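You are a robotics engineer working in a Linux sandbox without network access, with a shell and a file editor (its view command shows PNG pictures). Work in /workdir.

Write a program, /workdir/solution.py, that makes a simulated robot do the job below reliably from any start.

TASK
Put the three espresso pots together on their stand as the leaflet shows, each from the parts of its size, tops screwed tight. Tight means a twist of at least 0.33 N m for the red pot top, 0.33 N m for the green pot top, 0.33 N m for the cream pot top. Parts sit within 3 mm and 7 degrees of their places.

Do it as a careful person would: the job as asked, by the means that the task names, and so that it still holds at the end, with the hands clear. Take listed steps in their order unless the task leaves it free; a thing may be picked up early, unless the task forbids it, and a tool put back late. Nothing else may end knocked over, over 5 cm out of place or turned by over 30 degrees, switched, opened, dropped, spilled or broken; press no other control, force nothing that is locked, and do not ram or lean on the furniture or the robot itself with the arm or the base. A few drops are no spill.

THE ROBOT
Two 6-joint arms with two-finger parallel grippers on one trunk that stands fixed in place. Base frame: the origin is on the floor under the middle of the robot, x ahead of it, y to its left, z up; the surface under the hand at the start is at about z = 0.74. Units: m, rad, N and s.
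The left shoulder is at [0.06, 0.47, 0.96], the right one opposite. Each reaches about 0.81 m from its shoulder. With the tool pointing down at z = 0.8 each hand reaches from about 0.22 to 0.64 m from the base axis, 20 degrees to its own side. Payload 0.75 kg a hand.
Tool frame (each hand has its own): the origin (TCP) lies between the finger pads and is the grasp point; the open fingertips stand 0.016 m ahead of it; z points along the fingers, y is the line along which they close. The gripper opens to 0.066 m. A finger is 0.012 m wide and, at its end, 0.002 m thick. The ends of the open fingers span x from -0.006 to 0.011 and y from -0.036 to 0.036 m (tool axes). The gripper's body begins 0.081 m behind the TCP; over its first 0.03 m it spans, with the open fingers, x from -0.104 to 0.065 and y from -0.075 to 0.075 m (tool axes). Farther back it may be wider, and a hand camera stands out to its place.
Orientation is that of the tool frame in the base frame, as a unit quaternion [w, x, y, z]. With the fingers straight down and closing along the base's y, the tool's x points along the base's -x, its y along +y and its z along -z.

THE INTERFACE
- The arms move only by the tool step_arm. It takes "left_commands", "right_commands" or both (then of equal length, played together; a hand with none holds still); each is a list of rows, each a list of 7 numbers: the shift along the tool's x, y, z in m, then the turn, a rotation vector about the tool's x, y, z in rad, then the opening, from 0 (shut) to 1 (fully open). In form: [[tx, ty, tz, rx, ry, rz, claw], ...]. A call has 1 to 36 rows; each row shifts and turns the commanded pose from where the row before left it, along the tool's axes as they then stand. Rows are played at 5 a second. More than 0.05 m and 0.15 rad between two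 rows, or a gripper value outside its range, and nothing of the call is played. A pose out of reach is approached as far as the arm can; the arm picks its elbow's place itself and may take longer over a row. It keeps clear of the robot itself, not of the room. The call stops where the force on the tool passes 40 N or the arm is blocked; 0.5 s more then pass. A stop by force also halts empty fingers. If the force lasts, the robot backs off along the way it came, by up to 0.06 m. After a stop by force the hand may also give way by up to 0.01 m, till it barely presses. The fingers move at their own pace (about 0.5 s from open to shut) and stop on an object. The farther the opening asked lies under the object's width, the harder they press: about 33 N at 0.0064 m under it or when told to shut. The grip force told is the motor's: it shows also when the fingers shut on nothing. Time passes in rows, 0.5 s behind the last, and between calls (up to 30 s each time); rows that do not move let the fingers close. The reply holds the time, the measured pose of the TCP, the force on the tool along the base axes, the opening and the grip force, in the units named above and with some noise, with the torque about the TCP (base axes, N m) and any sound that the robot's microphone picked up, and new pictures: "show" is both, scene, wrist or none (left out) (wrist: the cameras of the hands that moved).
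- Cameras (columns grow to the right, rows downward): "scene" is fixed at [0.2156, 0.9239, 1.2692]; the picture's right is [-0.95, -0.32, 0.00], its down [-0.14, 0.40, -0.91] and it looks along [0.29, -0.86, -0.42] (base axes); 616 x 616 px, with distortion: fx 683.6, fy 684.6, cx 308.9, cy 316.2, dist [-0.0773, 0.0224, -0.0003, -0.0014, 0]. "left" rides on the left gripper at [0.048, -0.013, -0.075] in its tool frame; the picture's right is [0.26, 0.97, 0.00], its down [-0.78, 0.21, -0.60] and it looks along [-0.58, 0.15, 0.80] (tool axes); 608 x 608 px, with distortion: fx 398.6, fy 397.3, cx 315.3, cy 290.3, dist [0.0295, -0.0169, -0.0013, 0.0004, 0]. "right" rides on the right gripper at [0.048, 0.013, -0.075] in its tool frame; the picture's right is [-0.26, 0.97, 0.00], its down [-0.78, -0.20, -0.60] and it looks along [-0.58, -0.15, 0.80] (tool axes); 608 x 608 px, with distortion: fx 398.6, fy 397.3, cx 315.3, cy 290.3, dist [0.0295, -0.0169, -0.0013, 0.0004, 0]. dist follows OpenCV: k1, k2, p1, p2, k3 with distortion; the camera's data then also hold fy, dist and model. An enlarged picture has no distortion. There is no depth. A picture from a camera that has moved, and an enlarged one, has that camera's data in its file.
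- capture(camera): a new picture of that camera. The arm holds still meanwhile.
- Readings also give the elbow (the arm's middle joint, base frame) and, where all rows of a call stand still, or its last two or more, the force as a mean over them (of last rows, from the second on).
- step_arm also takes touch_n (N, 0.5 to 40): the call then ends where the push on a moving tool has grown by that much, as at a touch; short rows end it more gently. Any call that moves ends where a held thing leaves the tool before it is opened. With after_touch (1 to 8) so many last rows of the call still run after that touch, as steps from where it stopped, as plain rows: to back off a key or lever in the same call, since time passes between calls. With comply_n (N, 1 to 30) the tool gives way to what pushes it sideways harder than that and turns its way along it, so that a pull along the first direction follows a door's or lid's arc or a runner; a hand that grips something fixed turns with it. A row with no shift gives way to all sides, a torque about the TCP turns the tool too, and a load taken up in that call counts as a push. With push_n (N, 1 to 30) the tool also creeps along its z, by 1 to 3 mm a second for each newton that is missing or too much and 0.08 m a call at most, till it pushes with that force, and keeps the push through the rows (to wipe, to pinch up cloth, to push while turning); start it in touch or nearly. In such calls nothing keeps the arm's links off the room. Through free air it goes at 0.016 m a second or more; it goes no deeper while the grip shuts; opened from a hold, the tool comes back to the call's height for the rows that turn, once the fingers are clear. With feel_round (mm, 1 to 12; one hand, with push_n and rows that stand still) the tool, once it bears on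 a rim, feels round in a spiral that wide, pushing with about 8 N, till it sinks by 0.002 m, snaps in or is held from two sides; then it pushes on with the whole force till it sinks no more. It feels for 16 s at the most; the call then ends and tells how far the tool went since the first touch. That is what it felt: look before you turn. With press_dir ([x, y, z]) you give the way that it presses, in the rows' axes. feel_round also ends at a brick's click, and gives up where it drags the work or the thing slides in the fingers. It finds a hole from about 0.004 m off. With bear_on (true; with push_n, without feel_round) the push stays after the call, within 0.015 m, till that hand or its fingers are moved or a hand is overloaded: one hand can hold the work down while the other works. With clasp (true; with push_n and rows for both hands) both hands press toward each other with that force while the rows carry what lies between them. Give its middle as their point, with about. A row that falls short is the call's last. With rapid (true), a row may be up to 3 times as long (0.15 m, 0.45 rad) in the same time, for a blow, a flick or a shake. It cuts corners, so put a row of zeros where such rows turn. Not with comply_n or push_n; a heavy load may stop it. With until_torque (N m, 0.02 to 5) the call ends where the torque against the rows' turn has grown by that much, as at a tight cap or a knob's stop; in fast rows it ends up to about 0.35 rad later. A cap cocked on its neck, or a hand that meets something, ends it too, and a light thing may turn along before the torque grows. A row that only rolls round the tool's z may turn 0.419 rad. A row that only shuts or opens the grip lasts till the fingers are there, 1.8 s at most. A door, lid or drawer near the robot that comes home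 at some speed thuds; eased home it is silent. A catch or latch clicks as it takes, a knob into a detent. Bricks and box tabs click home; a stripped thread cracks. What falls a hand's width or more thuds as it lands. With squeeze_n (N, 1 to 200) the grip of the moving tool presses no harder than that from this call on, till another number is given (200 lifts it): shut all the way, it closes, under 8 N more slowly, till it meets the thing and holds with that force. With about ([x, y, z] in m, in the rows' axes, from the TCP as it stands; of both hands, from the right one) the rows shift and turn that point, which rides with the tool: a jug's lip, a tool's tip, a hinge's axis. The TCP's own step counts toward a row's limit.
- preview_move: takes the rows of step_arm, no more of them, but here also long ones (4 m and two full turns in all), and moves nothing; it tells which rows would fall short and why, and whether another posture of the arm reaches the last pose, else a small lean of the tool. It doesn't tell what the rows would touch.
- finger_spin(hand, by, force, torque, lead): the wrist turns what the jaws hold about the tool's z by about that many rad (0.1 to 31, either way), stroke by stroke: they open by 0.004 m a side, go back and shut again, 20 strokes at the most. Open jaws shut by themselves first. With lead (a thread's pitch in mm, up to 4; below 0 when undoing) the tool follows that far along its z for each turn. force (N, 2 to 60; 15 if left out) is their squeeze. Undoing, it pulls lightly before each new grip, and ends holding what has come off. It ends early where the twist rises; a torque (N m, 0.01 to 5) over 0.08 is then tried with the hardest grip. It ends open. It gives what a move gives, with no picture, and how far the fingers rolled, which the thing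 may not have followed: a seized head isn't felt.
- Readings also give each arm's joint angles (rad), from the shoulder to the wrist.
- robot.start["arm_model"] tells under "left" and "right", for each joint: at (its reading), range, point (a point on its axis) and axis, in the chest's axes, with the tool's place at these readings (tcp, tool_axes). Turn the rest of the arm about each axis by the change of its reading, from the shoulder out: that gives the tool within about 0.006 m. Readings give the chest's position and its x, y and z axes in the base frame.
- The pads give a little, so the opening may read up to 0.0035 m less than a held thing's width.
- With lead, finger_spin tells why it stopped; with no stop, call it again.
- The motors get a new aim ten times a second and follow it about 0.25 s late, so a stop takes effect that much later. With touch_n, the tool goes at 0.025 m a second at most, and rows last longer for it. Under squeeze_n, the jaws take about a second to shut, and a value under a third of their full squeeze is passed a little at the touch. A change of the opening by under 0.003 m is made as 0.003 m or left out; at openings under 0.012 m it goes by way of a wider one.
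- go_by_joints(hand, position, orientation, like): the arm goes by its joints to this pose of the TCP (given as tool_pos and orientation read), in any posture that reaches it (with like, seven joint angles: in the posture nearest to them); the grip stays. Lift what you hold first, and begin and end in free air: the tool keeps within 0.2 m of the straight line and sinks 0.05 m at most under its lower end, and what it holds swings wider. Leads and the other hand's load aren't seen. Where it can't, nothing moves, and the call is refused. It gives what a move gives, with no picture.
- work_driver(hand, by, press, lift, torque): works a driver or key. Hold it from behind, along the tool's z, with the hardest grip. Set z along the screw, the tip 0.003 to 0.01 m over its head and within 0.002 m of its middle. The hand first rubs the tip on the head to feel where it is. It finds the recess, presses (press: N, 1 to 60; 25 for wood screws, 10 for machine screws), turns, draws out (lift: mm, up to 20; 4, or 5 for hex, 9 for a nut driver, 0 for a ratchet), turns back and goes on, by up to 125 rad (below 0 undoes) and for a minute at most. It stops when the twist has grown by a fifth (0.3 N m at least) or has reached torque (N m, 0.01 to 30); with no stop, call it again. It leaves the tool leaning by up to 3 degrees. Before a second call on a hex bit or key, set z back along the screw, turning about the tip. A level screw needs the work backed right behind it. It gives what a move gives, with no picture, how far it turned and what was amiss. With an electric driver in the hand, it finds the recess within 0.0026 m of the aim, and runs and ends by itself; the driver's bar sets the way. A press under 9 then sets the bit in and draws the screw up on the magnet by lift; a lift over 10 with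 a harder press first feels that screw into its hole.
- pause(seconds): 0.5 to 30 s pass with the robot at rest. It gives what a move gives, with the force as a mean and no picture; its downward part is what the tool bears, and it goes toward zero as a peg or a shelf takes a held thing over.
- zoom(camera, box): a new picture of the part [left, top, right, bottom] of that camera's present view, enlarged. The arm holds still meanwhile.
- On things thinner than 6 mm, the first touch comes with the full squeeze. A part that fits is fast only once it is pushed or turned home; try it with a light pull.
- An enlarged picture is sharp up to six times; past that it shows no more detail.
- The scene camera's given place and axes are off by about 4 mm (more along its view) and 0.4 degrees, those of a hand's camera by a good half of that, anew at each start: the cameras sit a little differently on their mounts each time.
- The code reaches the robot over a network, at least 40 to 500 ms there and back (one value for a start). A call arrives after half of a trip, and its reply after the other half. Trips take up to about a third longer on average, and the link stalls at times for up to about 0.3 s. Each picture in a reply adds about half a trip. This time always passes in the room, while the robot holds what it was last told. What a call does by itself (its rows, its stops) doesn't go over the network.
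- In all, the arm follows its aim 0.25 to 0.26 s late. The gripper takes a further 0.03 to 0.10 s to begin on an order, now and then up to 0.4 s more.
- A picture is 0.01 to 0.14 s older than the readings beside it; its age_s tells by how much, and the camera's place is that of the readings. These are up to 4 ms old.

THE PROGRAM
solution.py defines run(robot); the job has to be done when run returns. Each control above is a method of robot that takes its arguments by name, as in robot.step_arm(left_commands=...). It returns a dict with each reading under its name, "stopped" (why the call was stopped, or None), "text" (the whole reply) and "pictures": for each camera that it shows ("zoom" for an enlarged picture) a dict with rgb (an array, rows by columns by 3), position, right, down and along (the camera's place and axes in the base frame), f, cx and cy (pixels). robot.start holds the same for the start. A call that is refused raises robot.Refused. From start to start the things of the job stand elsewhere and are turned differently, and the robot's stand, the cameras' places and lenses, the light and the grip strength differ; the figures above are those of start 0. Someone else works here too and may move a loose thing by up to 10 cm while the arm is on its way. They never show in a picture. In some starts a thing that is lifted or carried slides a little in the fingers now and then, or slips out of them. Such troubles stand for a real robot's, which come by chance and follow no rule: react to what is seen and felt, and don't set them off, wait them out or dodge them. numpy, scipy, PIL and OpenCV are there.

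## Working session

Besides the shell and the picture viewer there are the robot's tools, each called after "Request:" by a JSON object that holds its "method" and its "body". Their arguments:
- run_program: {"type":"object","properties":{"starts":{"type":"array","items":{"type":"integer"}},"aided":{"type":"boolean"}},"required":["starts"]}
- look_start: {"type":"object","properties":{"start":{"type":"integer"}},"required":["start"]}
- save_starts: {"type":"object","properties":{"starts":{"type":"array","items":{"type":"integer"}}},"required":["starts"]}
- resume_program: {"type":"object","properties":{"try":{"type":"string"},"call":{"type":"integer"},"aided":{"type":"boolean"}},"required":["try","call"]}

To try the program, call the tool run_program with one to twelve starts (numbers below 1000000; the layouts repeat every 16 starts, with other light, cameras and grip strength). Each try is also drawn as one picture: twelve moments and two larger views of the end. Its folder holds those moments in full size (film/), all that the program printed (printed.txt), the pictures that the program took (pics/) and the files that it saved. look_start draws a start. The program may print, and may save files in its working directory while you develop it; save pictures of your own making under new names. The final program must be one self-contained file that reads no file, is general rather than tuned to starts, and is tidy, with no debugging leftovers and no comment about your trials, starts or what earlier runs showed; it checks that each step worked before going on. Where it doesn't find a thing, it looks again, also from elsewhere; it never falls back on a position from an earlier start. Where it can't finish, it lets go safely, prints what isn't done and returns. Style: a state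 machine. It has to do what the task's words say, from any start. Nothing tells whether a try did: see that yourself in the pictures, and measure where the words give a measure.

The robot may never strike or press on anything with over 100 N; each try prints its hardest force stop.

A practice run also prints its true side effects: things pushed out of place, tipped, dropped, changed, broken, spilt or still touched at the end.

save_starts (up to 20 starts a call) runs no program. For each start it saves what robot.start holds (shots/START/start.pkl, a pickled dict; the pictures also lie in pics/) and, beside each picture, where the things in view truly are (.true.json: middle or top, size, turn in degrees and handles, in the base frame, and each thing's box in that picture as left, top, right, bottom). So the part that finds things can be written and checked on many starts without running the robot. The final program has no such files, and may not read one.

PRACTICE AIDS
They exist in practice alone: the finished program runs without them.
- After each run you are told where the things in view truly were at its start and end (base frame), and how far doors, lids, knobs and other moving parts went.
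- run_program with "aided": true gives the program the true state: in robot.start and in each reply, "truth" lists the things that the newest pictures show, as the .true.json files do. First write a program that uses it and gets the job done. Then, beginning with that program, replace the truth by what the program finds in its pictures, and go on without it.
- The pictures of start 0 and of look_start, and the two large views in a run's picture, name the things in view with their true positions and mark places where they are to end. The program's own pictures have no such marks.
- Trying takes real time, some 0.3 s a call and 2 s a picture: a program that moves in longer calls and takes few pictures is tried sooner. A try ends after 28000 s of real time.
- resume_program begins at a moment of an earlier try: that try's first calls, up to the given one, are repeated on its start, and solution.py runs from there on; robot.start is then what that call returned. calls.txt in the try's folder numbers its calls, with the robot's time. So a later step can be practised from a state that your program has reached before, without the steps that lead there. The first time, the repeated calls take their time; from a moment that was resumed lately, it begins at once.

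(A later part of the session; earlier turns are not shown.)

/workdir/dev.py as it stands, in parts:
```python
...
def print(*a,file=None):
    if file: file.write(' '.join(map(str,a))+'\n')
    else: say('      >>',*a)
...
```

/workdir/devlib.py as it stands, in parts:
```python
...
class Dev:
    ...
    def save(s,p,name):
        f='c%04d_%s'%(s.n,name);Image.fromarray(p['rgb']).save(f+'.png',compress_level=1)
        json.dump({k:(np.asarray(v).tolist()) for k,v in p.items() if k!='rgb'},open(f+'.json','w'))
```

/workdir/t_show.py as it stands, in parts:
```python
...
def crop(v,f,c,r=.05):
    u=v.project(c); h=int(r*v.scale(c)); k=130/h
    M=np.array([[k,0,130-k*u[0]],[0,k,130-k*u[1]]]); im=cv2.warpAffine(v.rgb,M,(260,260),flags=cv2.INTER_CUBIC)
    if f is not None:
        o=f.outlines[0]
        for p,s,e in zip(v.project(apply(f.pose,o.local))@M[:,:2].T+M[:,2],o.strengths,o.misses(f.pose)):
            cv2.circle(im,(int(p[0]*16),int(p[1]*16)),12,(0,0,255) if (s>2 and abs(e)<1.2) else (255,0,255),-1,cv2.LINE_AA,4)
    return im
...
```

Request:
{"method": "run_program", "body": {"starts": [112,113,114,115,116,117,118,119,120,121,122,123], "aided": false}}

```text
start 112: the program ran to its end; ended at 1618 s after 1084 calls; force stops 0; side effects: none; picture: runs/058_start112/film.png
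truly, at the start (base frame, m): pot stand middle [0.471, -0.042, 0.749], turned -71.0 degrees; small pot boiler middle [0.518, 0.223, 0.773], turned -152.0 degrees; small coffee basket middle [0.712, -0.334, 0.763], turned -54.0 degrees; small gasket middle [0.459, -0.348, 0.757], turned -91.0 degrees; small filter disc middle [0.377, -0.434, 0.757], turned -91.0 degrees; red pot lid middle [0.564, -0.542, 0.756], turned -92.0 degrees; medium pot boiler middle [0.761, 0.249, 0.769], turned 99.0 degrees; medium coffee basket middle [0.712, -0.418, 0.767], turned 77.0 degrees; medium gasket middle [0.457, -0.436, 0.757], turned -91.0 degrees; medium filter disc middle [0.38, -0.258, 0.757], turned -91.0 degrees; green pot lid middle [0.414, -0.554, 0.756], turned 140.0 degrees; large pot boiler middle [0.358, 0.27, 0.781], turned -4.0 degrees; large coffee basket middle [0.755, -0.571, 0.771], turned 111.0 degrees; large gasket middle [0.46, -0.26, 0.757], turned -91.0 degrees; large filter disc middle [0.379, -0.346, 0.757], turned -91.0 degrees; cream pot lid middle [0.541, -0.349, 0.764], turned -91.0 degrees
truly, at the end (base frame, m): pot stand middle [0.47, -0.041, 0.749], turned -72.0 degrees; small pot boiler middle [0.394, 0.011, 0.777], turned 64.0 degrees; red pot lid middle [0.395, 0.011, 0.867], turned -15.0 degrees; medium pot boiler middle [0.44, -0.122, 0.781], turned -103.0 degrees; green pot lid middle [0.44, -0.122, 0.883], turned -171.0 degrees; large pot boiler middle [0.52, -0.023, 0.785], turned 168.0 degrees; cream pot lid middle [0.521, -0.023, 0.899], turned -131.0 degrees; red pot top middle [0.399, 0.018, 0.825], turned 58.0 degrees; green pot top middle [0.434, -0.129, 0.837], turned -134.0 degrees; cream pot top middle [0.516, -0.015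, 0.849], turned 122.0 degrees; funnel board middle [0.501, -0.348, 0.765], turned -91.0 degrees; boiler board middle [0.506, 0.283, 0.744], turned -90.0 degrees
The small boiler is not where it was.
The small boiler is in its place.
The medium boiler is in its place.
The large boiler does not sit well.
The large boiler is in its place.
The small basket is in its place.
The medium basket is in its place.
The large basket is in its place.
The small gasket is in its place.
In state take: the fingers did not close on the medium gasket as they should
The medium gasket is in its place.
The large gasket is in its place.
The small disc is in its place.
The medium disc is in its place.
In state carry: the right arm was stopped: stopped in row 9 (right hand): the held thing left the tool; the commanded pose is now the measured one
The large disc is in its place.
The small top is in its place.
The small top has gone down by 5.8 mm, and a twist of 0.41 N m was felt.
The medium top does not sit well.
The medium disc is in its place.
The medium top is in its place.
The medium top has gone down by 5.1 mm, and a twist of 0.59 N m was felt.
The large top is in its place.
The large top has gone down by 5.5 mm, and a twist of 0.62 N m was felt.
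The small lid is in its place.
The medium lid is in its place.
The large lid is in its place.

start 113: the program ran to its end; ended at 1316 s after 729 calls; force stops 0; side effects: none; picture: runs/058_start113/film.png
truly, at the start (base frame, m): pot stand middle [0.419, 0.131, 0.749], turned -86.0 degrees; small pot boiler middle [0.452, 0.428, 0.773], turned -165.0 degrees; small coffee basket middle [0.583, -0.025, 0.763], turned -112.0 degrees; small gasket middle [0.408, -0.16, 0.757], turned -90.0 degrees; small filter disc middle [0.328, -0.248, 0.757], turned -90.0 degrees; red pot lid middle [0.49, -0.072, 0.764], turned -90.0 degrees; medium pot boiler middle [0.555, 0.395, 0.777], turned -90.0 degrees; medium coffee basket middle [0.542, -0.332, 0.767], turned 104.0 degrees; medium gasket middle [0.408, -0.248, 0.757], turned -90.0 degrees; medium filter disc middle [0.328, -0.072, 0.757], turned -90.0 degrees; green pot lid middle [0.698, -0.132, 0.756], turned 84.0 degrees; large pot boiler middle [0.296, 0.357, 0.781], turned 41.0 degrees; large coffee basket middle [0.451, -0.35, 0.771], turned -92.0 degrees; large gasket middle [0.408, -0.072, 0.757], turned -90.0 degrees; large filter disc middle [0.328, -0.16, 0.757], turned -90.0 degrees; cream pot lid middle [0.49, -0.16, 0.764], turned -90.0 degrees
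truly, at the end (base frame, m): pot stand middle [0.417, 0.132, 0.749], turned -86.0 degrees; small pot boiler middle [0.356, 0.201, 0.777], turned -41.0 degrees; small coffee basket middle [0.356, 0.201, 0.783], turned -4.0 degrees; small gasket middle [0.357, 0.201, 0.805], turned -1.0 degrees; red pot lid middle [0.356, 0.202, 0.867], turned -143.0 degrees; medium pot boiler middle [0.641, 0.228, 0.769], turned -84.0 degrees; medium coffee basket middle [0.542, -0.332, 0.767], turned 104.0 degrees; medium gasket middle [0.409, -0.248, 0.757], turned -90.0 degrees; medium filter disc middle [0.329, -0.072, 0.757], turned -90.0 degrees; green pot lid middle [0.698, -0.132, 0.756], turned 84.0 degrees; large pot boiler middle [0.471, 0.137, 0.785], turned -169.0 degrees; large gasket middle [0.471, 0.137, 0.821], turned 84.0 degrees; cream pot lid middle [0.471, 0.137, 0.899], turned 15.0 degrees; red pot top middle [0.349, 0.206, 0.825], turned 147.0 degrees; green pot top middle [0.452, 0.553, 0.783], turned 166.0 degrees; cream pot top middle [0.462, 0.135, 0.849], turned -166.0 degrees
The small boiler is in its place.
In state carry: the left arm was stopped: stopped in row 11 (left hand): the held thing left the tool; the commanded pose is now the measured one
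The large boiler is in its place.
No hand can take the medium boiler where it is seen.
The medium boiler is not seen in its place.
The medium boiler is not seen in its place.
The medium boiler is not seen in its place.
The small basket is in its place.
The large basket is in its place.
In state take: the fingers did not close on the small gasket as they should
The small gasket is in its place.
The large gasket is in its place.
The small disc is in its place.
The large disc is in its place.
The small top is in its place.
The small top has gone down by 5.5 mm, and a twist of 0.47 N m was felt.
The large top is in its place.
The large top has gone down by 5.1 mm, and a twist of 0.75 N m was felt.
The small lid is in its place.
The large lid is in its place.
Not done: the medium boiler is not in its place.
Not done: the medium basket is not in its place.
Not done: the medium gasket is not in its place.
Not done: the medium disc is not in its place.
Not done: the medium top is not in its place.
Not done: the medium lid is not in its place.

start 114: the program ran to its end; ended at 1608 s after 1024 calls; force stops 0; side effects: none; picture: runs/058_start114/film.png
truly, at the start (base frame, m): pot stand middle [0.449, 0.027, 0.749], turned -26.0 degrees; small pot boiler middle [0.785, 0.303, 0.765], turned 101.0 degrees; small coffee basket middle [0.661, -0.317, 0.763], turned 37.0 degrees; small gasket middle [0.396, -0.289, 0.757], turned -94.0 degrees; small filter disc middle [0.31, -0.371, 0.757], turned -94.0 degrees; red pot lid middle [0.503, -0.199, 0.764], turned -164.0 degrees; medium pot boiler middle [0.553, 0.332, 0.777], turned 174.0 degrees; medium coffee basket middle [0.558, -0.3, 0.777], turned -94.0 degrees; medium gasket middle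 [0.39, -0.376, 0.757], turned -94.0 degrees; medium filter disc middle [0.323, -0.195, 0.757], turned -94.0 degrees; green pot lid middle [0.696, -0.536, 0.756], turned -64.0 degrees; large pot boiler middle [0.377, 0.282, 0.781], turned 1.0 degrees; large coffee basket middle [0.514, -0.535, 0.771], turned -150.0 degrees; large gasket middle [0.403, -0.201, 0.757], turned -94.0 degrees; large filter disc middle [0.317, -0.283, 0.757], turned -94.0 degrees; cream pot lid middle [0.478, -0.294, 0.764], turned -94.0 degrees
truly, at the end (base frame, m): pot stand middle [0.448, 0.027, 0.749], turned -27.0 degrees; small pot boiler middle [0.359, 0.011, 0.777], turned -101.0 degrees; red pot lid middle [0.359, 0.011, 0.867], turned -149.0 degrees; medium pot boiler middle [0.484, -0.052, 0.781], turned 78.0 degrees; green pot lid middle [0.485, -0.052, 0.883], turned -25.0 degrees; large pot boiler middle [0.472, 0.077, 0.785], turned -123.0 degrees; cream pot lid middle [0.472, 0.078, 0.899], turned 41.0 degrees; red pot top middle [0.352, 0.017, 0.825], turned 138.0 degrees; green pot top middle [0.493, -0.05, 0.837], turned 11.0 degrees; cream pot top middle [0.47, 0.068, 0.849], turned -102.0 degrees; boiler board middle [0.441, 0.341, 0.744], turned -92.0 degrees; funnel board middle [0.437, -0.292, 0.765], turned -94.0 degrees
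The small boiler does not sit well.
The small boiler is in its place.
The medium boiler is in its place.
The large boiler is in its place.
The small basket is in its place.
The medium basket is in its place.
The large basket is in its place.
The small gasket is in its place.
The medium gasket is in its place.
The large gasket is in its place.
The small disc is in its place.
The medium disc is in its place.
The large disc is in its place.
The small top is in its place.
The small top has gone down by 6.1 mm, and a twist of 0.45 N m was felt.
The medium top is in its place.
The medium top has gone down by 5.1 mm, and a twist of 0.41 N m was felt.
The large top is not where it was.
The large top is not where it was.
The large top is in its place.
The large top has gone down by 5.1 mm, and a twist of 0.62 N m was felt.
The small lid is in its place.
The medium lid is in its place.
The large lid is in its place.

start 115: the program ran to its end; ended at 1654 s after 987 calls; force stops 0; side effects: none; picture: runs/058_start115/film.png
truly, at the start (base frame, m): pot stand middle [0.475, 0.012, 0.749], turned 176.0 degrees; small pot boiler middle [0.402, 0.219, 0.773], turned 91.0 degrees; small coffee basket middle [0.312, -0.188, 0.763], turned 176.0 degrees; small gasket middle [0.408, -0.36, 0.757], turned -90.0 degrees; small filter disc middle [0.328, -0.448, 0.757], turned -90.0 degrees; red pot lid middle [0.286, -0.056, 0.756], turned 70.0 degrees; medium pot boiler middle [0.647, 0.209, 0.769], turned -113.0 degrees; medium coffee basket middle [0.627, -0.371, 0.767], turned 170.0 degrees; medium gasket middle [0.408, -0.448, 0.757], turned -90.0 degrees; medium filter disc middle [0.328, -0.272, 0.757], turned -90.0 degrees; green pot lid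 middle [0.505, -0.574, 0.756], turned -41.0 degrees; large pot boiler middle [0.296, 0.226, 0.781], turned 36.0 degrees; large coffee basket middle [0.57, -0.448, 0.78], turned -90.0 degrees; large gasket middle [0.408, -0.272, 0.757], turned -90.0 degrees; large filter disc middle [0.328, -0.36, 0.757], turned -90.0 degrees; cream pot lid middle [0.49, -0.36, 0.764], turned -90.0 degrees
truly, at the end (base frame, m): pot stand middle [0.473, 0.013, 0.749], turned 176.0 degrees; small pot boiler middle [0.548, 0.062, 0.777], turned -119.0 degrees; red pot lid middle [0.548, 0.062, 0.867], turned 117.0 degrees; medium pot boiler middle [0.41, 0.072, 0.781], turned 64.0 degrees; green pot lid middle [0.41, 0.073, 0.883], turned -27.0 degrees; large pot boiler middle [0.468, -0.041, 0.785], turned -146.0 degrees; cream pot lid middle [0.469, -0.041, 0.899], turned -84.0 degrees; red pot top middle [0.542, 0.056, 0.825], turned -135.0 degrees; green pot top middle [0.403, 0.066, 0.837], turned -134.0 degrees; cream pot top middle [0.464, -0.049, 0.849], turned -119.0 degrees; funnel board middle [0.45, -0.36, 0.765], turned -90.0 degrees; boiler board middle [0.445, 0.299, 0.744], turned -89.0 degrees
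The small boiler is in its place.
The medium boiler is in its place.
The large boiler is in its place.
The small basket is in its place.
The medium basket is in its place.
The large basket is in its place.
The small gasket is in its place.
The medium gasket is in its place.
The large gasket is in its place.
The small disc is in its place.
The medium disc is in its place.
The large disc is in its place.
The small top is in its place.
The small top has gone down by 5.2 mm, and a twist of 0.38 N m was felt.
The medium top is in its place.
The medium top has gone down by 5.6 mm, and a twist of 0.53 N m was felt.
The large top is in its place.
The large top has gone down by 6.5 mm, and a twist of 0.42 N m was felt.
The small lid is in its place.
The medium lid is in its place.
The large lid is in its place.

start 116: the program ran to its end; ended at 1469 s after 978 calls; force stops 0; side effects: none; picture: runs/058_start116/film.png
truly, at the start (base frame, m): pot stand middle [0.475, -0.082, 0.749], turned 2.0 degrees; small pot boiler middle [0.523, 0.1, 0.765], turned -14.0 degrees; small coffee basket middle [0.642, -0.295, 0.763], turned 116.0 degrees; small gasket middle [0.408, -0.36, 0.757], turned -90.0 degrees; small filter disc middle [0.328, -0.448, 0.757], turned -90.0 degrees; red pot lid middle [0.72, -0.384, 0.756], turned -50.0 degrees; medium pot boiler middle [0.701, 0.246, 0.769], turned -121.0 degrees; medium coffee basket middle [0.454, -0.537, 0.767], turned -38.0 degrees; medium gasket middle [0.408, -0.448, 0.757], turned -90.0 degrees; medium filter disc middle [0.328, -0.272, 0.757], turned -90.0 degrees; green pot lid middle [0.49, -0.448, 0.764], turned -90.0 degrees; large pot boiler middle [0.295, 0.089, 0.773], turned 1.0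 degrees; large coffee basket middle [0.644, -0.54, 0.771], turned -9.0 degrees; large gasket middle [0.408, -0.272, 0.757], turned -90.0 degrees; large filter disc middle [0.328, -0.36, 0.757], turned -90.0 degrees; cream pot lid middle [0.49, -0.36, 0.764], turned -90.0 degrees
truly, at the end (base frame, m): pot stand middle [0.474, -0.083, 0.749], turned 2.0 degrees; small pot boiler middle [0.403, -0.14, 0.777], turned -179.0 degrees; red pot lid middle [0.404, -0.14, 0.867], turned -42.0 degrees; medium pot boiler middle [0.543, -0.135, 0.781], turned 78.0 degrees; green pot lid middle [0.542, -0.134, 0.883], turned -27.0 degrees; large pot boiler middle [0.471, -0.029, 0.785], turned -61.0 degrees; cream pot lid middle [0.472, -0.029, 0.899], turned -39.0 degrees; red pot top middle [0.396, -0.134, 0.825], turned 139.0 degrees; green pot top middle [0.536, -0.141, 0.837], turned -134.0 degrees; cream pot top middle [0.473, -0.038, 0.849], turned -76.0 degrees; funnel board middle [0.45, -0.36, 0.765], turned -90.0 degrees; boiler board middle [0.439, 0.284, 0.744], turned -90.0 degrees
In state take: the fingers did not close on the small boiler as they should
The small boiler is not where it was.
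The small boiler is in its place.
The medium boiler is in its place.
The large boiler is in its place.
The small basket is in its place.
The medium basket is in its place.
The large basket is in its place.
The small gasket is in its place.
The medium gasket is in its place.
The large gasket is in its place.
The small disc is in its place.
In state carry: the right arm was stopped: stopped in row 1 (right hand): the held thing left the tool; the commanded pose is now the measured one
The medium disc is in its place.
The large disc is in its place.
The small top is in its place.
The small top has gone down by 4.6 mm, and a twist of 0.51 N m was felt.
The medium top is in its place.
The medium top has gone down by 5.3 mm, and a twist of 0.45 N m was felt.
The large top is in its place.
The large top has gone down by 5.4 mm, and a twist of 0.40 N m was felt.
The small lid is in its place.
The medium lid is in its place.
The large lid is in its place.

start 117: the program ran to its end; ended at 1464 s after 960 calls; force stops 0; side effects: none; picture: runs/058_start117/film.png
truly, at the start (base frame, m): pot stand middle [0.474, 0.048, 0.749], turned -95.0 degrees; small pot boiler middle [0.465, 0.283, 0.773], turned -66.0 degrees; small coffee basket middle [0.651, -0.269, 0.763], turned -38.0 degrees; small gasket middle [0.408, -0.26, 0.757], turned -90.0 degrees; small filter disc middle [0.328, -0.348, 0.757], turned -90.0 degrees; red pot lid middle [0.529, -0.399, 0.763], turned 79.0 degrees; medium pot boiler middle [0.578, 0.263, 0.775], turned -101.0 degrees; medium coffee basket middle [0.557, -0.128, 0.759], turned 1.0 degrees; medium gasket middle [0.408, -0.348, 0.757], turned -90.0 degrees; medium filter disc middle [0.328, -0.172, 0.757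], turned -90.0 degrees; green pot lid middle [0.338, -0.447, 0.756], turned 111.0 degrees; large pot boiler middle [0.315, 0.302, 0.781], turned 145.0 degrees; large coffee basket middle [0.747, -0.334, 0.771], turned -179.0 degrees; large gasket middle [0.408, -0.172, 0.757], turned -90.0 degrees; large filter disc middle [0.328, -0.26, 0.757], turned -90.0 degrees; cream pot lid middle [0.49, -0.26, 0.764], turned -90.0 degrees
truly, at the end (base frame, m): pot stand middle [0.473, 0.049, 0.749], turned -96.0 degrees; small pot boiler middle [0.426, 0.126, 0.777], turned 118.0 degrees; red pot lid middle [0.426, 0.127, 0.867], turned -163.0 degrees; medium pot boiler middle [0.413, -0.015, 0.781], turned 175.0 degrees; green pot lid middle [0.413, -0.014, 0.883], turned 88.0 degrees; large pot boiler middle [0.527, 0.045, 0.785], turned 136.0 degrees; cream pot lid middle [0.527, 0.045, 0.899], turned 19.0 degrees; red pot top middle [0.425, 0.117, 0.825], turned -92.0 degrees; green pot top middle [0.421, -0.012, 0.837], turned 18.0 degrees; cream pot top middle [0.533, 0.037, 0.849], turned -53.0 degrees; boiler board middle [0.454, 0.395, 0.744], turned -84.0 degrees; funnel board middle [0.444, -0.26, 0.765], turned -90.0 degrees
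The small boiler does not sit well.
The small boiler is in its place.
The medium boiler is in its place.
The large boiler is in its place.
The small basket is in its place.
The medium basket is in its place.
The large basket is in its place.
The small gasket is in its place.
The medium gasket is in its place.
The large gasket is in its place.
The small disc is in its place.
The medium disc is in its place.
The large disc is in its place.
The small top is in its place.
The small top has gone down by 5.0 mm, and a twist of 0.57 N m was felt.
The medium top is in its place.
The medium top has gone down by 5.1 mm, and a twist of 0.50 N m was felt.
The large top is in its place.
The large top has gone down by 5.4 mm, and a twist of 0.45 N m was felt.
The small lid is in its place.
The medium lid is in its place.
The large lid is in its place.

start 118: the program ran to its end; ended at 2304 s after 1204 calls; force stops 0; side effects: none; picture: runs/058_start118/film.png
truly, at the start (base frame, m): pot stand middle [0.556, -0.052, 0.749], turned 94.0 degrees; small pot boiler middle [0.497, 0.152, 0.773], turned -92.0 degrees; small coffee basket middle [0.704, -0.402, 0.763], turned 66.0 degrees; small gasket middle [0.458, -0.41, 0.757], turned -90.0 degrees; small filter disc middle [0.378, -0.498, 0.757], turned -90.0 degrees; red pot lid middle [0.54, -0.322, 0.764], turned -90.0 degrees; medium pot boiler middle [0.598, 0.166, 0.777], turned 63.0 degrees; medium coffee basket middle [0.62, -0.41, 0.777], turned -90.0 degrees; medium gasket middle [0.458, -0.498, 0.757], turned -90.0 degrees; medium filter disc middle [0.378, -0.322, 0.757], turned -90.0 degrees; green pot lid middle [0.637, -0.632, 0.756], turned 87.0 degrees; large pot boiler middle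 [0.377, 0.177, 0.781], turned -178.0 degrees; large coffee basket middle [0.439, -0.61, 0.771], turned -132.0 degrees; large gasket middle [0.458, -0.322, 0.757], turned -90.0 degrees; large filter disc middle [0.378, -0.41, 0.757], turned -90.0 degrees; cream pot lid middle [0.54, -0.41, 0.764], turned -90.0 degrees
truly, at the end (base frame, m): pot stand middle [0.555, -0.05, 0.749], turned 93.0 degrees; small pot boiler middle [0.613, -0.118, 0.777], turned 35.0 degrees; red pot lid middle [0.613, -0.118, 0.867], turned -24.0 degrees; medium pot boiler middle [0.604, 0.022, 0.781], turned -144.0 degrees; green pot lid middle [0.604, 0.022, 0.883], turned -113.0 degrees; large pot boiler middle [0.499, -0.054, 0.785], turned 15.0 degrees; cream pot lid middle [0.5, -0.053, 0.899], turned -73.0 degrees; red pot top middle [0.622, -0.122, 0.825], turned -25.0 degrees; green pot top middle [0.602, 0.031, 0.837], turned 103.0 degrees; cream pot top middle [0.506, -0.059, 0.849], turned -36.0 degrees; funnel board middle [0.496, -0.41, 0.765], turned -90.0 degrees; boiler board middle [0.511, 0.236, 0.744], turned -92.0 degrees
The small boiler is in its place.
The medium boiler is in its place.
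The large boiler is in its place.
The small basket is not where it was.
The small basket is in its place.
The medium basket is in its place.
The large basket is in its place.
In state take: the fingers did not close on the small gasket as they should
The small gasket is in its place.
The medium gasket is in its place.
The large gasket is in its place.
The small disc is in its place.
The medium disc is in its place.
The large disc is in its place.
The small top is in its place.
The small top has gone down by 4.9 mm, and a twist of 0.45 N m was felt.
The medium top is in its place.
The medium top has gone down by 5.3 mm, and a twist of 0.60 N m was felt.
The large top is in its place.
The large top has gone down by 5.7 mm, and a twist of 0.79 N m was felt.
The small lid is in its place.
The medium lid is in its place.
In state carry: the large lid is not seen well in the fingers
The large lid is in its place.

start 119: the program ran to its end; ended at 2428 s after 1295 calls; force stops 0; side effects: none; picture: runs/058_start119/film.png
truly, at the start (base frame, m): pot stand middle [0.587, 0.068, 0.749], turned -70.0 degrees; small pot boiler middle [0.549, 0.275, 0.773], turned -168.0 degrees; small coffee basket middle [0.754, -0.205, 0.763], turned 137.0 degrees; small gasket middle [0.508, -0.26, 0.757], turned -90.0 degrees; small filter disc middle [0.428, -0.348, 0.757], turned -90.0 degrees; red pot lid middle [0.59, -0.172, 0.764], turned -90.0 degrees; medium pot boiler middle [0.647, 0.305, 0.777], turned -96.0 degrees; medium coffee basket middle [0.746, -0.285, 0.767], turned 83.0 degrees; medium gasket middle [0.508, -0.348, 0.757], turned -90.0 degrees; medium filter disc middle [0.428, -0.172, 0.757], turned -90.0 degrees; green pot lid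 middle [0.495, -0.463, 0.756], turned 25.0 degrees; large pot boiler middle [0.422, 0.36, 0.781], turned 70.0 degrees; large coffee basket middle [0.732, -0.462, 0.771], turned -20.0 degrees; large gasket middle [0.508, -0.172, 0.757], turned -90.0 degrees; large filter disc middle [0.428, -0.26, 0.757], turned -90.0 degrees; cream pot lid middle [0.59, -0.26, 0.764], turned -90.0 degrees
truly, at the end (base frame, m): pot stand middle [0.585, 0.069, 0.749], turned -71.0 degrees; small pot boiler middle [0.508, 0.12, 0.777], turned 38.0 degrees; small coffee basket middle [0.509, 0.12, 0.783], turned 34.0 degrees; small gasket middle [0.509, 0.12, 0.805], turned 161.0 degrees; red pot lid middle [0.507, 0.12, 0.867], turned -11.0 degrees; medium pot boiler middle [0.556, -0.012, 0.781], turned 105.0 degrees; medium coffee basket middle [0.557, -0.011, 0.787], turned -34.0 degrees; medium gasket middle [0.557, -0.011, 0.813], turned -81.0 degrees; green pot lid middle [0.556, -0.012, 0.883], turned 144.0 degrees; large pot boiler middle [0.637, 0.088, 0.785], turned 66.0 degrees; large coffee basket middle [0.636, 0.088, 0.791], turned -118.0 degrees; large gasket middle [0.636, 0.088, 0.821], turned -102.0 degrees; cream pot lid middle [0.637, 0.089, 0.899], turned -80.0 degrees; red pot top middle [0.507, 0.129, 0.825], turned 96.0 degrees; green pot top middle [0.549, -0.017, 0.837], turned -145.0 degrees; cream pot top middle [0.633, 0.08, 0.849], turned -116.0 degrees
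The small boiler is in its place.
The medium boiler does not sit well.
The medium boiler is in its place.
The large boiler is in its place.
The small basket is in its place.
The medium basket is in its place.
The large basket is in its place.
In state take: the fingers did not close on the small gasket as they should
In state carry: the left arm was stopped: stopped in row 8 (left hand): the held thing left the tool; the commanded pose is now the measured one
The small basket is in its place.
The small gasket is in its place.
The medium gasket is in its place.
The large gasket is not where it was.
The large gasket is in its place.
The small disc is in its place.
In state carry: the right arm was stopped: stopped in row 8 (right hand): the held thing left the tool; the commanded pose is now the measured one
The medium disc is in its place.
The large disc is in its place.
The small top is in its place.
The small top has gone down by 5.7 mm, and a twist of 0.51 N m was felt.
The medium top is in its place.
The medium top has gone down by 5.2 mm, and a twist of 0.48 N m was felt.
The large top is in its place.
The large top has gone down by 5.2 mm, and a twist of 0.53 N m was felt.
The small lid is in its place.
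The medium lid is in its place.
The large lid is in its place.

start 120: the program ran to its end; ended at 1911 s after 985 calls; force stops 0; side effects: none; picture: runs/058_start120/film.png
truly, at the start (base frame, m): pot stand middle [0.453, -0.057, 0.749], turned 14.0 degrees; small pot boiler middle [0.474, 0.209, 0.773], turned -35.0 degrees; small coffee basket middle [0.638, -0.228, 0.754], turned 85.0 degrees; small gasket middle [0.408, -0.36, 0.757], turned -90.0 degrees; small filter disc middle [0.328, -0.448, 0.757], turned -90.0 degrees; red pot lid middle [0.49, -0.272, 0.764], turned -90.0 degrees; medium pot boiler middle [0.607, 0.255, 0.777], turned -124.0 degrees; medium coffee basket middle [0.642, -0.33, 0.756], turned 114.0 degrees; medium gasket middle [0.408, -0.448, 0.757], turned -90.0 degrees; medium filter disc middle [0.328, -0.272, 0.757], turned -90.0 degrees; green pot lid middle [0.464, -0.56, 0.756], turned 68.0 degrees; large pot boiler middle [0.319, 0.142, 0.781], turned -88.0 degrees; large coffee basket middle [0.746, -0.402, 0.771], turned -141.0 degrees; large gasket middle [0.408, -0.272, 0.757], turned -90.0 degrees; large filter disc middle [0.328, -0.36, 0.757], turned -90.0 degrees; cream pot lid middle [0.49, -0.36, 0.764], turned -90.0 degrees
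truly, at the end (base frame, m): pot stand middle [0.451, -0.056, 0.749], turned 14.0 degrees; small pot boiler middle [0.393, -0.128, 0.777], turned 63.0 degrees; red pot lid middle [0.393, -0.127, 0.867], turned -84.0 degrees; medium pot boiler middle [0.529, -0.092, 0.781], turned 63.0 degrees; green pot lid middle [0.528, -0.091, 0.883], turned 174.0 degrees; large pot boiler middle [0.437, -0.004, 0.785], turned -134.0 degrees; cream pot lid middle [0.437, -0.004, 0.899], turned -79.0 degrees; red pot top middle [0.385, -0.132, 0.825], turned -153.0 degrees; green pot top middle [0.536, -0.098, 0.837], turned -40.0 degrees; cream pot top middle [0.447, -0.005, 0.849], turned -5.0 degrees; funnel board middle [0.45, -0.359, 0.765], turned -90.0 degrees; boiler board middle [0.465, 0.272, 0.744], turned -88.0 degrees
The small boiler is in its place.
The medium boiler is in its place.
The large boiler is in its place.
In state carry: the right arm was stopped: stopped in row 5 (right hand): the held thing left the tool; the commanded pose is now the measured one
The small basket is in its place.
The medium basket is in its place.
The large basket is in its place.
The small gasket is in its place.
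The medium gasket is in its place.
The large gasket is in its place.
The small disc is in its place.
The medium disc is in its place.
The large disc is in its place.
The small top is in its place.
The small top has gone down by 5.1 mm, and a twist of 0.61 N m was felt.
The medium top is in its place.
The medium top has gone down by 4.9 mm, and a twist of 0.62 N m was felt.
The large top is in its place.
The large top has gone down by 3.8 mm, and a twist of 0.71 N m was felt.
The small lid is in its place.
The medium lid is in its place.
The large lid is in its place.

start 121: the program ran to its end; ended at 2119 s after 1140 calls; force stops 0; side effects: none; picture: runs/058_start121/film.png
truly, at the start (base frame, m): pot stand middle [0.575, 0.061, 0.749], turned -90.0 degrees; small pot boiler middle [0.566, 0.261, 0.773], turned 130.0 degrees; small coffee basket middle [0.679, -0.105, 0.763], turned -106.0 degrees; small gasket middle [0.508, -0.26, 0.757], turned -90.0 degrees; small filter disc middle [0.428, -0.348, 0.757], turned -90.0 degrees; red pot lid middle [0.59, -0.172, 0.764], turned -90.0 degrees; medium pot boiler middle [0.683, 0.308, 0.777], turned -11.0 degrees; medium coffee basket middle [0.732, -0.29, 0.767], turned 46.0 degrees; medium gasket middle [0.508, -0.348, 0.757], turned -90.0 degrees; medium filter disc middle [0.428, -0.172, 0.757], turned -90.0 degrees; green pot lid middle [0.587, -0.467, 0.756], turned 66.0 degrees; large pot boiler middle [0.4, 0.105, 0.773], turned -177.0 degrees; large coffee basket middle [0.759, -0.474, 0.771], turned -140.0 degrees; large gasket middle [0.508, -0.172, 0.757], turned -90.0 degrees; large filter disc middle [0.428, -0.26, 0.757], turned -90.0 degrees; cream pot lid middle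 [0.59, -0.26, 0.764], turned -90.0 degrees
truly, at the end (base frame, m): pot stand middle [0.572, 0.062, 0.749], turned -90.0 degrees; small pot boiler middle [0.516, 0.134, 0.777], turned 15.0 degrees; red pot lid middle [0.517, 0.134, 0.867], turned -34.0 degrees; medium pot boiler middle [0.518, -0.006, 0.781], turned -177.0 degrees; green pot lid middle [0.518, -0.005, 0.883], turned 169.0 degrees; large pot boiler middle [0.627, 0.063, 0.785], turned -161.0 degrees; cream pot lid middle [0.626, 0.064, 0.899], turned -101.0 degrees; red pot top middle [0.523, 0.129, 0.825], turned -34.0 degrees; green pot top middle [0.509, -0.004, 0.837], turned 169.0 degrees; cream pot top middle [0.625, 0.054, 0.849], turned -103.0 degrees; boiler board middle [0.541, 0.376, 0.744], turned -81.0 degrees; funnel board middle [0.55, -0.26, 0.765], turned -90.0 degrees
The small boiler is in its place.
The medium boiler is in its place.
The large boiler is in its place.
The small basket is in its place.
The medium basket is in its place.
The large basket is in its place.
The small gasket is in its place.
The medium gasket is in its place.
The large gasket is in its place.
The small disc is in its place.
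The medium disc is in its place.
The large disc is in its place.
The small top is in its place.
The small top has gone down by 5.9 mm, and a twist of 0.40 N m was felt.
The medium top is in its place.
The medium top has gone down by 6.0 mm, and a twist of 0.42 N m was felt.
The large top is in its place.
The large top has gone down by 5.6 mm, and a twist of 0.53 N m was felt.
The small lid is in its place.
The medium lid is in its place.
The large lid is in its place.

start 122: the program ran to its end; ended at 1500 s after 980 calls; force stops 0; side effects: none; picture: runs/058_start122/film.png
truly, at the start (base frame, m): pot stand middle [0.5, -0.082, 0.749], turned -96.0 degrees; small pot boiler middle [0.474, 0.14, 0.773], turned 144.0 degrees; small coffee basket middle [0.294, -0.153, 0.763], turned 27.0 degrees; small gasket middle [0.408, -0.41, 0.757], turned -90.0 degrees; small filter disc middle [0.328, -0.498, 0.757], turned -90.0 degrees; red pot lid middle [0.494, -0.269, 0.762], turned -74.0 degrees; medium pot boiler middle [0.582, 0.127, 0.777], turned 38.0 degrees; medium coffee basket middle [0.372, -0.595, 0.767], turned -97.0 degrees; medium gasket middle [0.408, -0.498, 0.757], turned -90.0 degrees; medium filter disc middle [0.328, -0.322, 0.757], turned -90.0 degrees; green pot lid middle [0.699, -0.373, 0.756], turned -163.0 degrees; large pot boiler middle [0.337, 0.125, 0.781], turned -90.0 degrees; large coffee basket middle [0.508, -0.5, 0.779], turned -159.0 degrees; large gasket middle [0.408, -0.322, 0.757], turned -90.0 degrees; large filter disc middle [0.328, -0.41, 0.757], turned -90.0 degrees; cream pot lid middle [0.49, -0.41, 0.764], turned -90.0 degrees
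truly, at the end (base frame, m): pot stand middle [0.499, -0.082, 0.749], turned -96.0 degrees; small pot boiler middle [0.451, -0.006, 0.777], turned 29.0 degrees; red pot lid middle [0.451, -0.005, 0.867], turned -72.0 degrees; medium pot boiler middle [0.438, -0.144, 0.781], turned 174.0 degrees; green pot lid middle [0.438, -0.144, 0.883], turned -125.0 degrees; large pot boiler middle [0.552, -0.088, 0.785], turned -164.0 degrees; cream pot lid middle [0.552, -0.087, 0.899], turned -124.0 degrees; red pot top middle [0.448, 0.003, 0.825], turned 108.0 degrees; green pot top middle [0.438, -0.134, 0.837], turned 92.0 degrees; cream pot top middle [0.546, -0.08, 0.849], turned 129.0 degrees; funnel board middle [0.45, -0.41, 0.765], turned -90.0 degrees; boiler board middle [0.449, 0.206, 0.744], turned -90.0 degrees
The small boiler is in its place.
The medium boiler does not sit well.
The medium boiler is in its place.
The large boiler is in its place.
The small basket is in its place.
The medium basket is in its place.
The large basket is in its place.
The small gasket is in its place.
The medium gasket is in its place.
In state take: the fingers did not close on the large gasket as they should
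The large gasket is in its place.
The small disc is in its place.
The medium disc is in its place.
The large disc is in its place.
The small top is in its place.
The small top has gone down by 5.1 mm, and a twist of 0.40 N m was felt.
The medium top is in its place.
The medium top has gone down by 5.3 mm, and a twist of 0.63 N m was felt.
The large top is in its place.
The large top has gone down by 5.3 mm, and a twist of 0.51 N m was felt.
The small lid is in its place.
The medium lid is in its place.
The large lid is in its place.

start 123: the program ran to its end; ended at 1862 s after 1045 calls; force stops 0; side effects: none; picture: runs/058_start123/film.png
truly, at the start (base frame, m): pot stand middle [0.523, 0.002, 0.749], turned 21.0 degrees; small pot boiler middle [0.472, 0.218, 0.773], turned -100.0 degrees; small coffee basket middle [0.523, -0.431, 0.771], turned -176.0 degrees; small gasket middle [0.458, -0.31, 0.757], turned -90.0 degrees; small filter disc middle [0.378, -0.398, 0.757], turned -90.0 degrees; red pot lid middle [0.54, -0.222, 0.764], turned -90.0 degrees; medium pot boiler middle [0.575, 0.243, 0.777], turned -130.0 degrees; medium coffee basket middle [0.437, -0.488, 0.767], turned 45.0 degrees; medium gasket middle [0.458, -0.398, 0.757], turned -90.0 degrees; medium filter disc middle [0.378, -0.222, 0.757], turned -90.0 degrees; green pot lid middle [0.73, -0.248, 0.756], turned 95.0 degrees; large pot boiler middle [0.319, 0.29, 0.779], turned 80.0 degrees; large coffee basket middle [0.69, -0.371, 0.758], turned -53.0 degrees; large gasket middle [0.458, -0.222, 0.757], turned -90.0 degrees; large filter disc middle [0.378, -0.31, 0.757], turned -90.0 degrees; cream pot lid middle [0.54, -0.31, 0.764], turned -90.0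 degrees
truly, at the end (base frame, m): pot stand middle [0.523, 0.001, 0.749], turned 21.0 degrees; small pot boiler middle [0.474, -0.077, 0.777], turned -20.0 degrees; red pot lid middle [0.475, -0.077, 0.867], turned -70.0 degrees; medium pot boiler middle [0.604, -0.023, 0.781], turned 46.0 degrees; green pot lid middle [0.604, -0.023, 0.883], turned 123.0 degrees; large pot boiler middle [0.503, 0.054, 0.785], turned -123.0 degrees; cream pot lid middle [0.503, 0.054, 0.899], turned 13.0 degrees; red pot top middle [0.477, -0.068, 0.825], turned 74.0 degrees; green pot top middle [0.595, -0.02, 0.837], turned 159.0 degrees; cream pot top middle [0.504, 0.063, 0.849], turned 85.0 degrees; boiler board middle [0.503, 0.341, 0.744], turned -100.0 degrees; funnel board middle [0.508, -0.308, 0.765], turned -89.0 degrees
The small boiler is in its place.
The medium boiler is in its place.
The large boiler is in its place.
The small basket is in its place.
The medium basket is in its place.
The large basket is in its place.
The small gasket is in its place.
In state carry: the medium gasket is not seen well in the fingers
In state carry: the medium gasket is not seen well in the fingers
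The medium basket is in its place.
In state take: the fingers did not close on the medium gasket as they should
The large gasket is in its place.
The medium gasket is in its place.
The small disc is in its place.
The medium disc is in its place.
The large disc is in its place.
The small top is in its place.
The small top has gone down by 5.7 mm, and a twist of 0.46 N m was felt.
In state lower: a pose is out of the left arm's reach
In state carry: a pose is out of the left arm's reach
The medium disc is in its place.
The medium top is in its place.
The medium top has gone down by 4.8 mm, and a twist of 0.46 N m was felt.
The large top is in its place.
The large top has gone down by 4.1 mm, and a twist of 0.76 N m was felt.
The small lid is in its place.
The medium lid is in its place.
The large lid is in its place.
```

View /workdir/runs/058_start113/film.png

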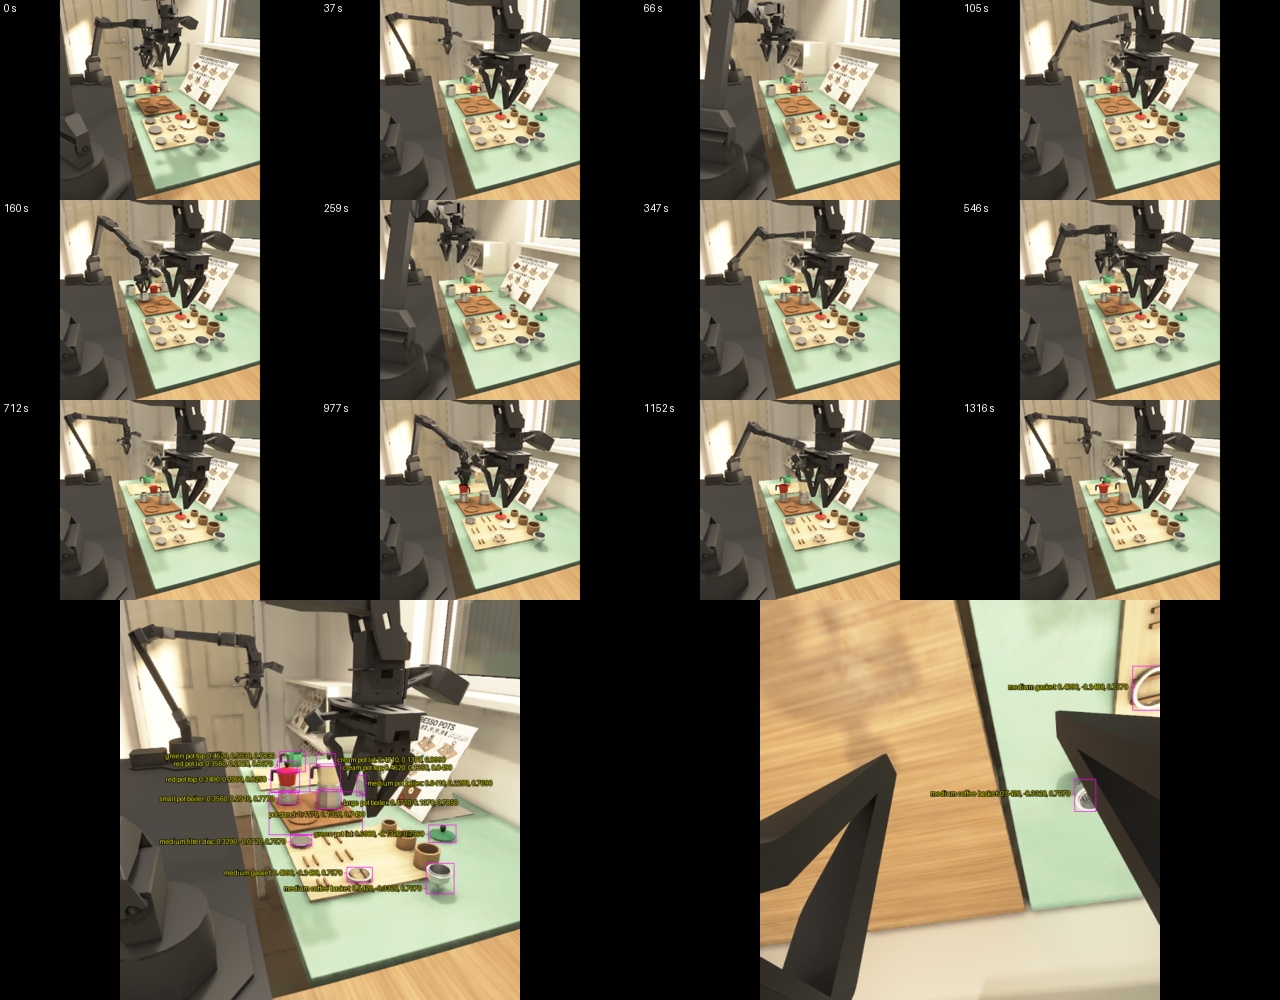

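```bash
cd /workdir; ls runs/058_start113/ runs/058_start113/film; python3 - <<'E'
from PIL import Image, ImageDraw
import glob
runs=sorted(glob.glob('runs/058_start*'))
for part in (0,1):
  sh=Image.new('RGB',(1500,1000))
  for i,r in enumerate(runs[6*part:6*part+6]):
    f=sorted(glob.glob(r+'/film/*'))[-1]
    im=Image.open(f).convert('RGB'); print(f,im.size)
    w,h=im.size
    im=im.crop((int(w*0.08),int(h*0.15),int(w*0.88),int(h*0.95))).resize((500,500),Image.LANCZOS)
    ImageDraw.Draw(im).text((4,4),r[5:],fill=(255,255,0))
    sh.paste(im,(500*(i%3),500*(i//3)))
  sh.save('v/end%d.png'%part)
E
```

```text
runs/058_start113/:
calls.txt
film
film.png
pics
printed.txt
solution.py

runs/058_start113/film:
00_0s.png
01_37s.png
02_66s.png
03_105s.png
04_160s.png
05_259s.png
06_347s.png
07_546s.png
08_712s.png
09_977s.png
10_1152s.png
11_1316s.png
runs/058_start112/film/11_1618s.png (640, 400)
runs/058_start113/film/11_1316s.png (640, 400)
runs/058_start114/film/11_1608s.png (640, 400)
runs/058_start115/film/11_1654s.png (640, 400)
runs/058_start116/film/11_1469s.png (640, 400)
runs/058_start117/film/11_1464s.png (640, 400)
runs/058_start118/film/11_2304s.png (640, 400)
runs/058_start119/film/11_2428s.png (640, 400)
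runs/058_start120/film/11_1911s.png (640, 400)
runs/058_start121/film/11_2119s.png (640, 400)
runs/058_start122/film/11_1500s.png (640, 400)
runs/058_start123/film/11_1862s.png (640, 400)
```

```bash
cd /workdir; grep -n "capture\|zoom\|pause\|go_by" runs/058_start113/calls.txt | sed -n 38,130p | awk '{printf "%s ", $0} NR%6==0 {print ""}'; echo; ls runs/058_start113/pics/*.png | sed 's/.*\///' | sed -n 38,140p | tr '\n' ' '
```

```text
75:75 108.8 s capture 77:77 111.0 s capture 79:79 143.4 s zoom 87:87 155.7 s zoom 88:88 157.1 s zoom 90:90 159.6 s zoom 
106:106 174.2 s zoom 108:108 178.5 s zoom 118:118 192.6 s pause 119:119 193.3 s go_by_joints 122:122 196.7 s capture 124:124 198.3 s capture 
126:126 200.2 s capture 128:128 232.8 s capture 130:130 235.1 s capture 132:132 237.5 s capture 134:134 239.8 s capture 136:136 242.2 s capture 
138:138 243.9 s capture 140:140 246.1 s capture 142:142 248.6 s capture 144:144 250.4 s capture 146:146 252.6 s capture 149:149 259.0 s capture 
151:151 261.3 s capture 153:153 263.7 s capture 155:155 265.8 s capture 157:157 268.3 s capture 159:159 270.0 s capture 161:161 272.2 s capture 
163:163 274.4 s capture 165:165 276.3 s capture 167:167 278.5 s capture 170:170 313.8 s zoom 180:180 326.6 s zoom 181:181 328.0 s zoom 
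183:183 330.3 s zoom 198:198 343.0 s zoom 200:200 347.5 s zoom 202:202 351.8 s capture 204:204 353.6 s capture 206:206 355.4 s capture 
208:208 388.0 s capture 210:210 390.3 s capture 212:212 392.7 s capture 214:214 395.0 s capture 216:216 397.4 s capture 218:218 399.1 s capture 
220:220 401.3 s capture 222:222 403.7 s capture 224:224 405.7 s capture 226:226 407.9 s capture 229:229 414.4 s capture 231:231 416.7 s capture 
233:233 419.1 s capture 235:235 421.2 s capture 237:237 423.6 s capture 239:239 425.2 s capture 241:241 427.5 s capture 243:243 429.7 s capture 
245:245 431.6 s capture 247:247 433.8 s capture 249:249 466.9 s capture 251:251 469.1 s capture 253:253 471.5 s capture 255:255 473.8 s capture 
257:257 476.2 s capture 259:259 478.1 s capture 261:261 480.3 s capture 263:263 482.6 s capture 265:265 484.4 s capture 267:267 486.6 s capture 
270:270 492.9 s capture 272:272 495.1 s capture 274:274 497.5 s capture 276:276 499.8 s capture 278:278 502.2 s capture 280:280 504.1 s capture 
282:282 506.3 s capture 284:284 508.6 s capture 286:286 510.5 s capture 288:288 512.8 s capture 290:290 546.2 s zoom 292:292 549.5 s zoom 
294:294 553.5 s capture 296:296 555.2 s capture 298:298 557.0 s capture 300:300 590.2 s zoom 302:302 595.1 s capture 304:304 597.0 s capture 
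307:307 603.8 s capture 310:310 641.6 s zoom 320:320 657.6 s zoom 
088_left.png 090_left.png 093_left.png 096_zoom.png 105_zoom.png 106_zoom.png 109_zoom.png 126_zoom.png 129_zoom.png 144_left.png 146_left.png 148_left.png 151_left.png 153_left.png 155_left.png 157_left.png 159_left.png 161_left.png 164_left.png 166_left.png 168_left.png 170_left.png 173_right.png 176_right.png 178_right.png 180_right.png 182_right.png 184_right.png 186_right.png 189_right.png 191_right.png 193_right.png 197_zoom.png 207_zoom.png 208_zoom.png 211_zoom.png 226_zoom.png 229_zoom.png 231_left.png 233_left.png 235_left.png 238_left.png 240_left.png 242_left.png 244_left.png 246_left.png 248_left.png 250_left.png 252_left.png 254_left.png 256_left.png 260_right.png 262_right.png 264_right.png 266_right.png 268_right.png 270_right.png 272_right.png 274_right.png 276_right.png 279_right.png 282_right.png 284_right.png 286_right.png 288_right.png 290_right.png 292_right.png 294_right.png 296_right.png 298_right.png 300_right.png 304_left.png 306_left.png 308_left.png 310_left.png 312_left.png 314_left.png 316_left.png 318_left.png 320_left.png 322_left.png 325_zoom.png 327_zoom.png 329_left.png 331_left.png 333_left.png 336_zoom.png 338_left.png 340_left.png 343_right.png 347_zoom.png 357_zoom.png 358_zoom.png 360_zoom.png 370_zoom.png 374_zoom.png 376_zoom.png 388_zoom.png 389_zoom.png 391_zoom.png 396_zoom.png 400_zoom.png 411_zoom.png 
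```

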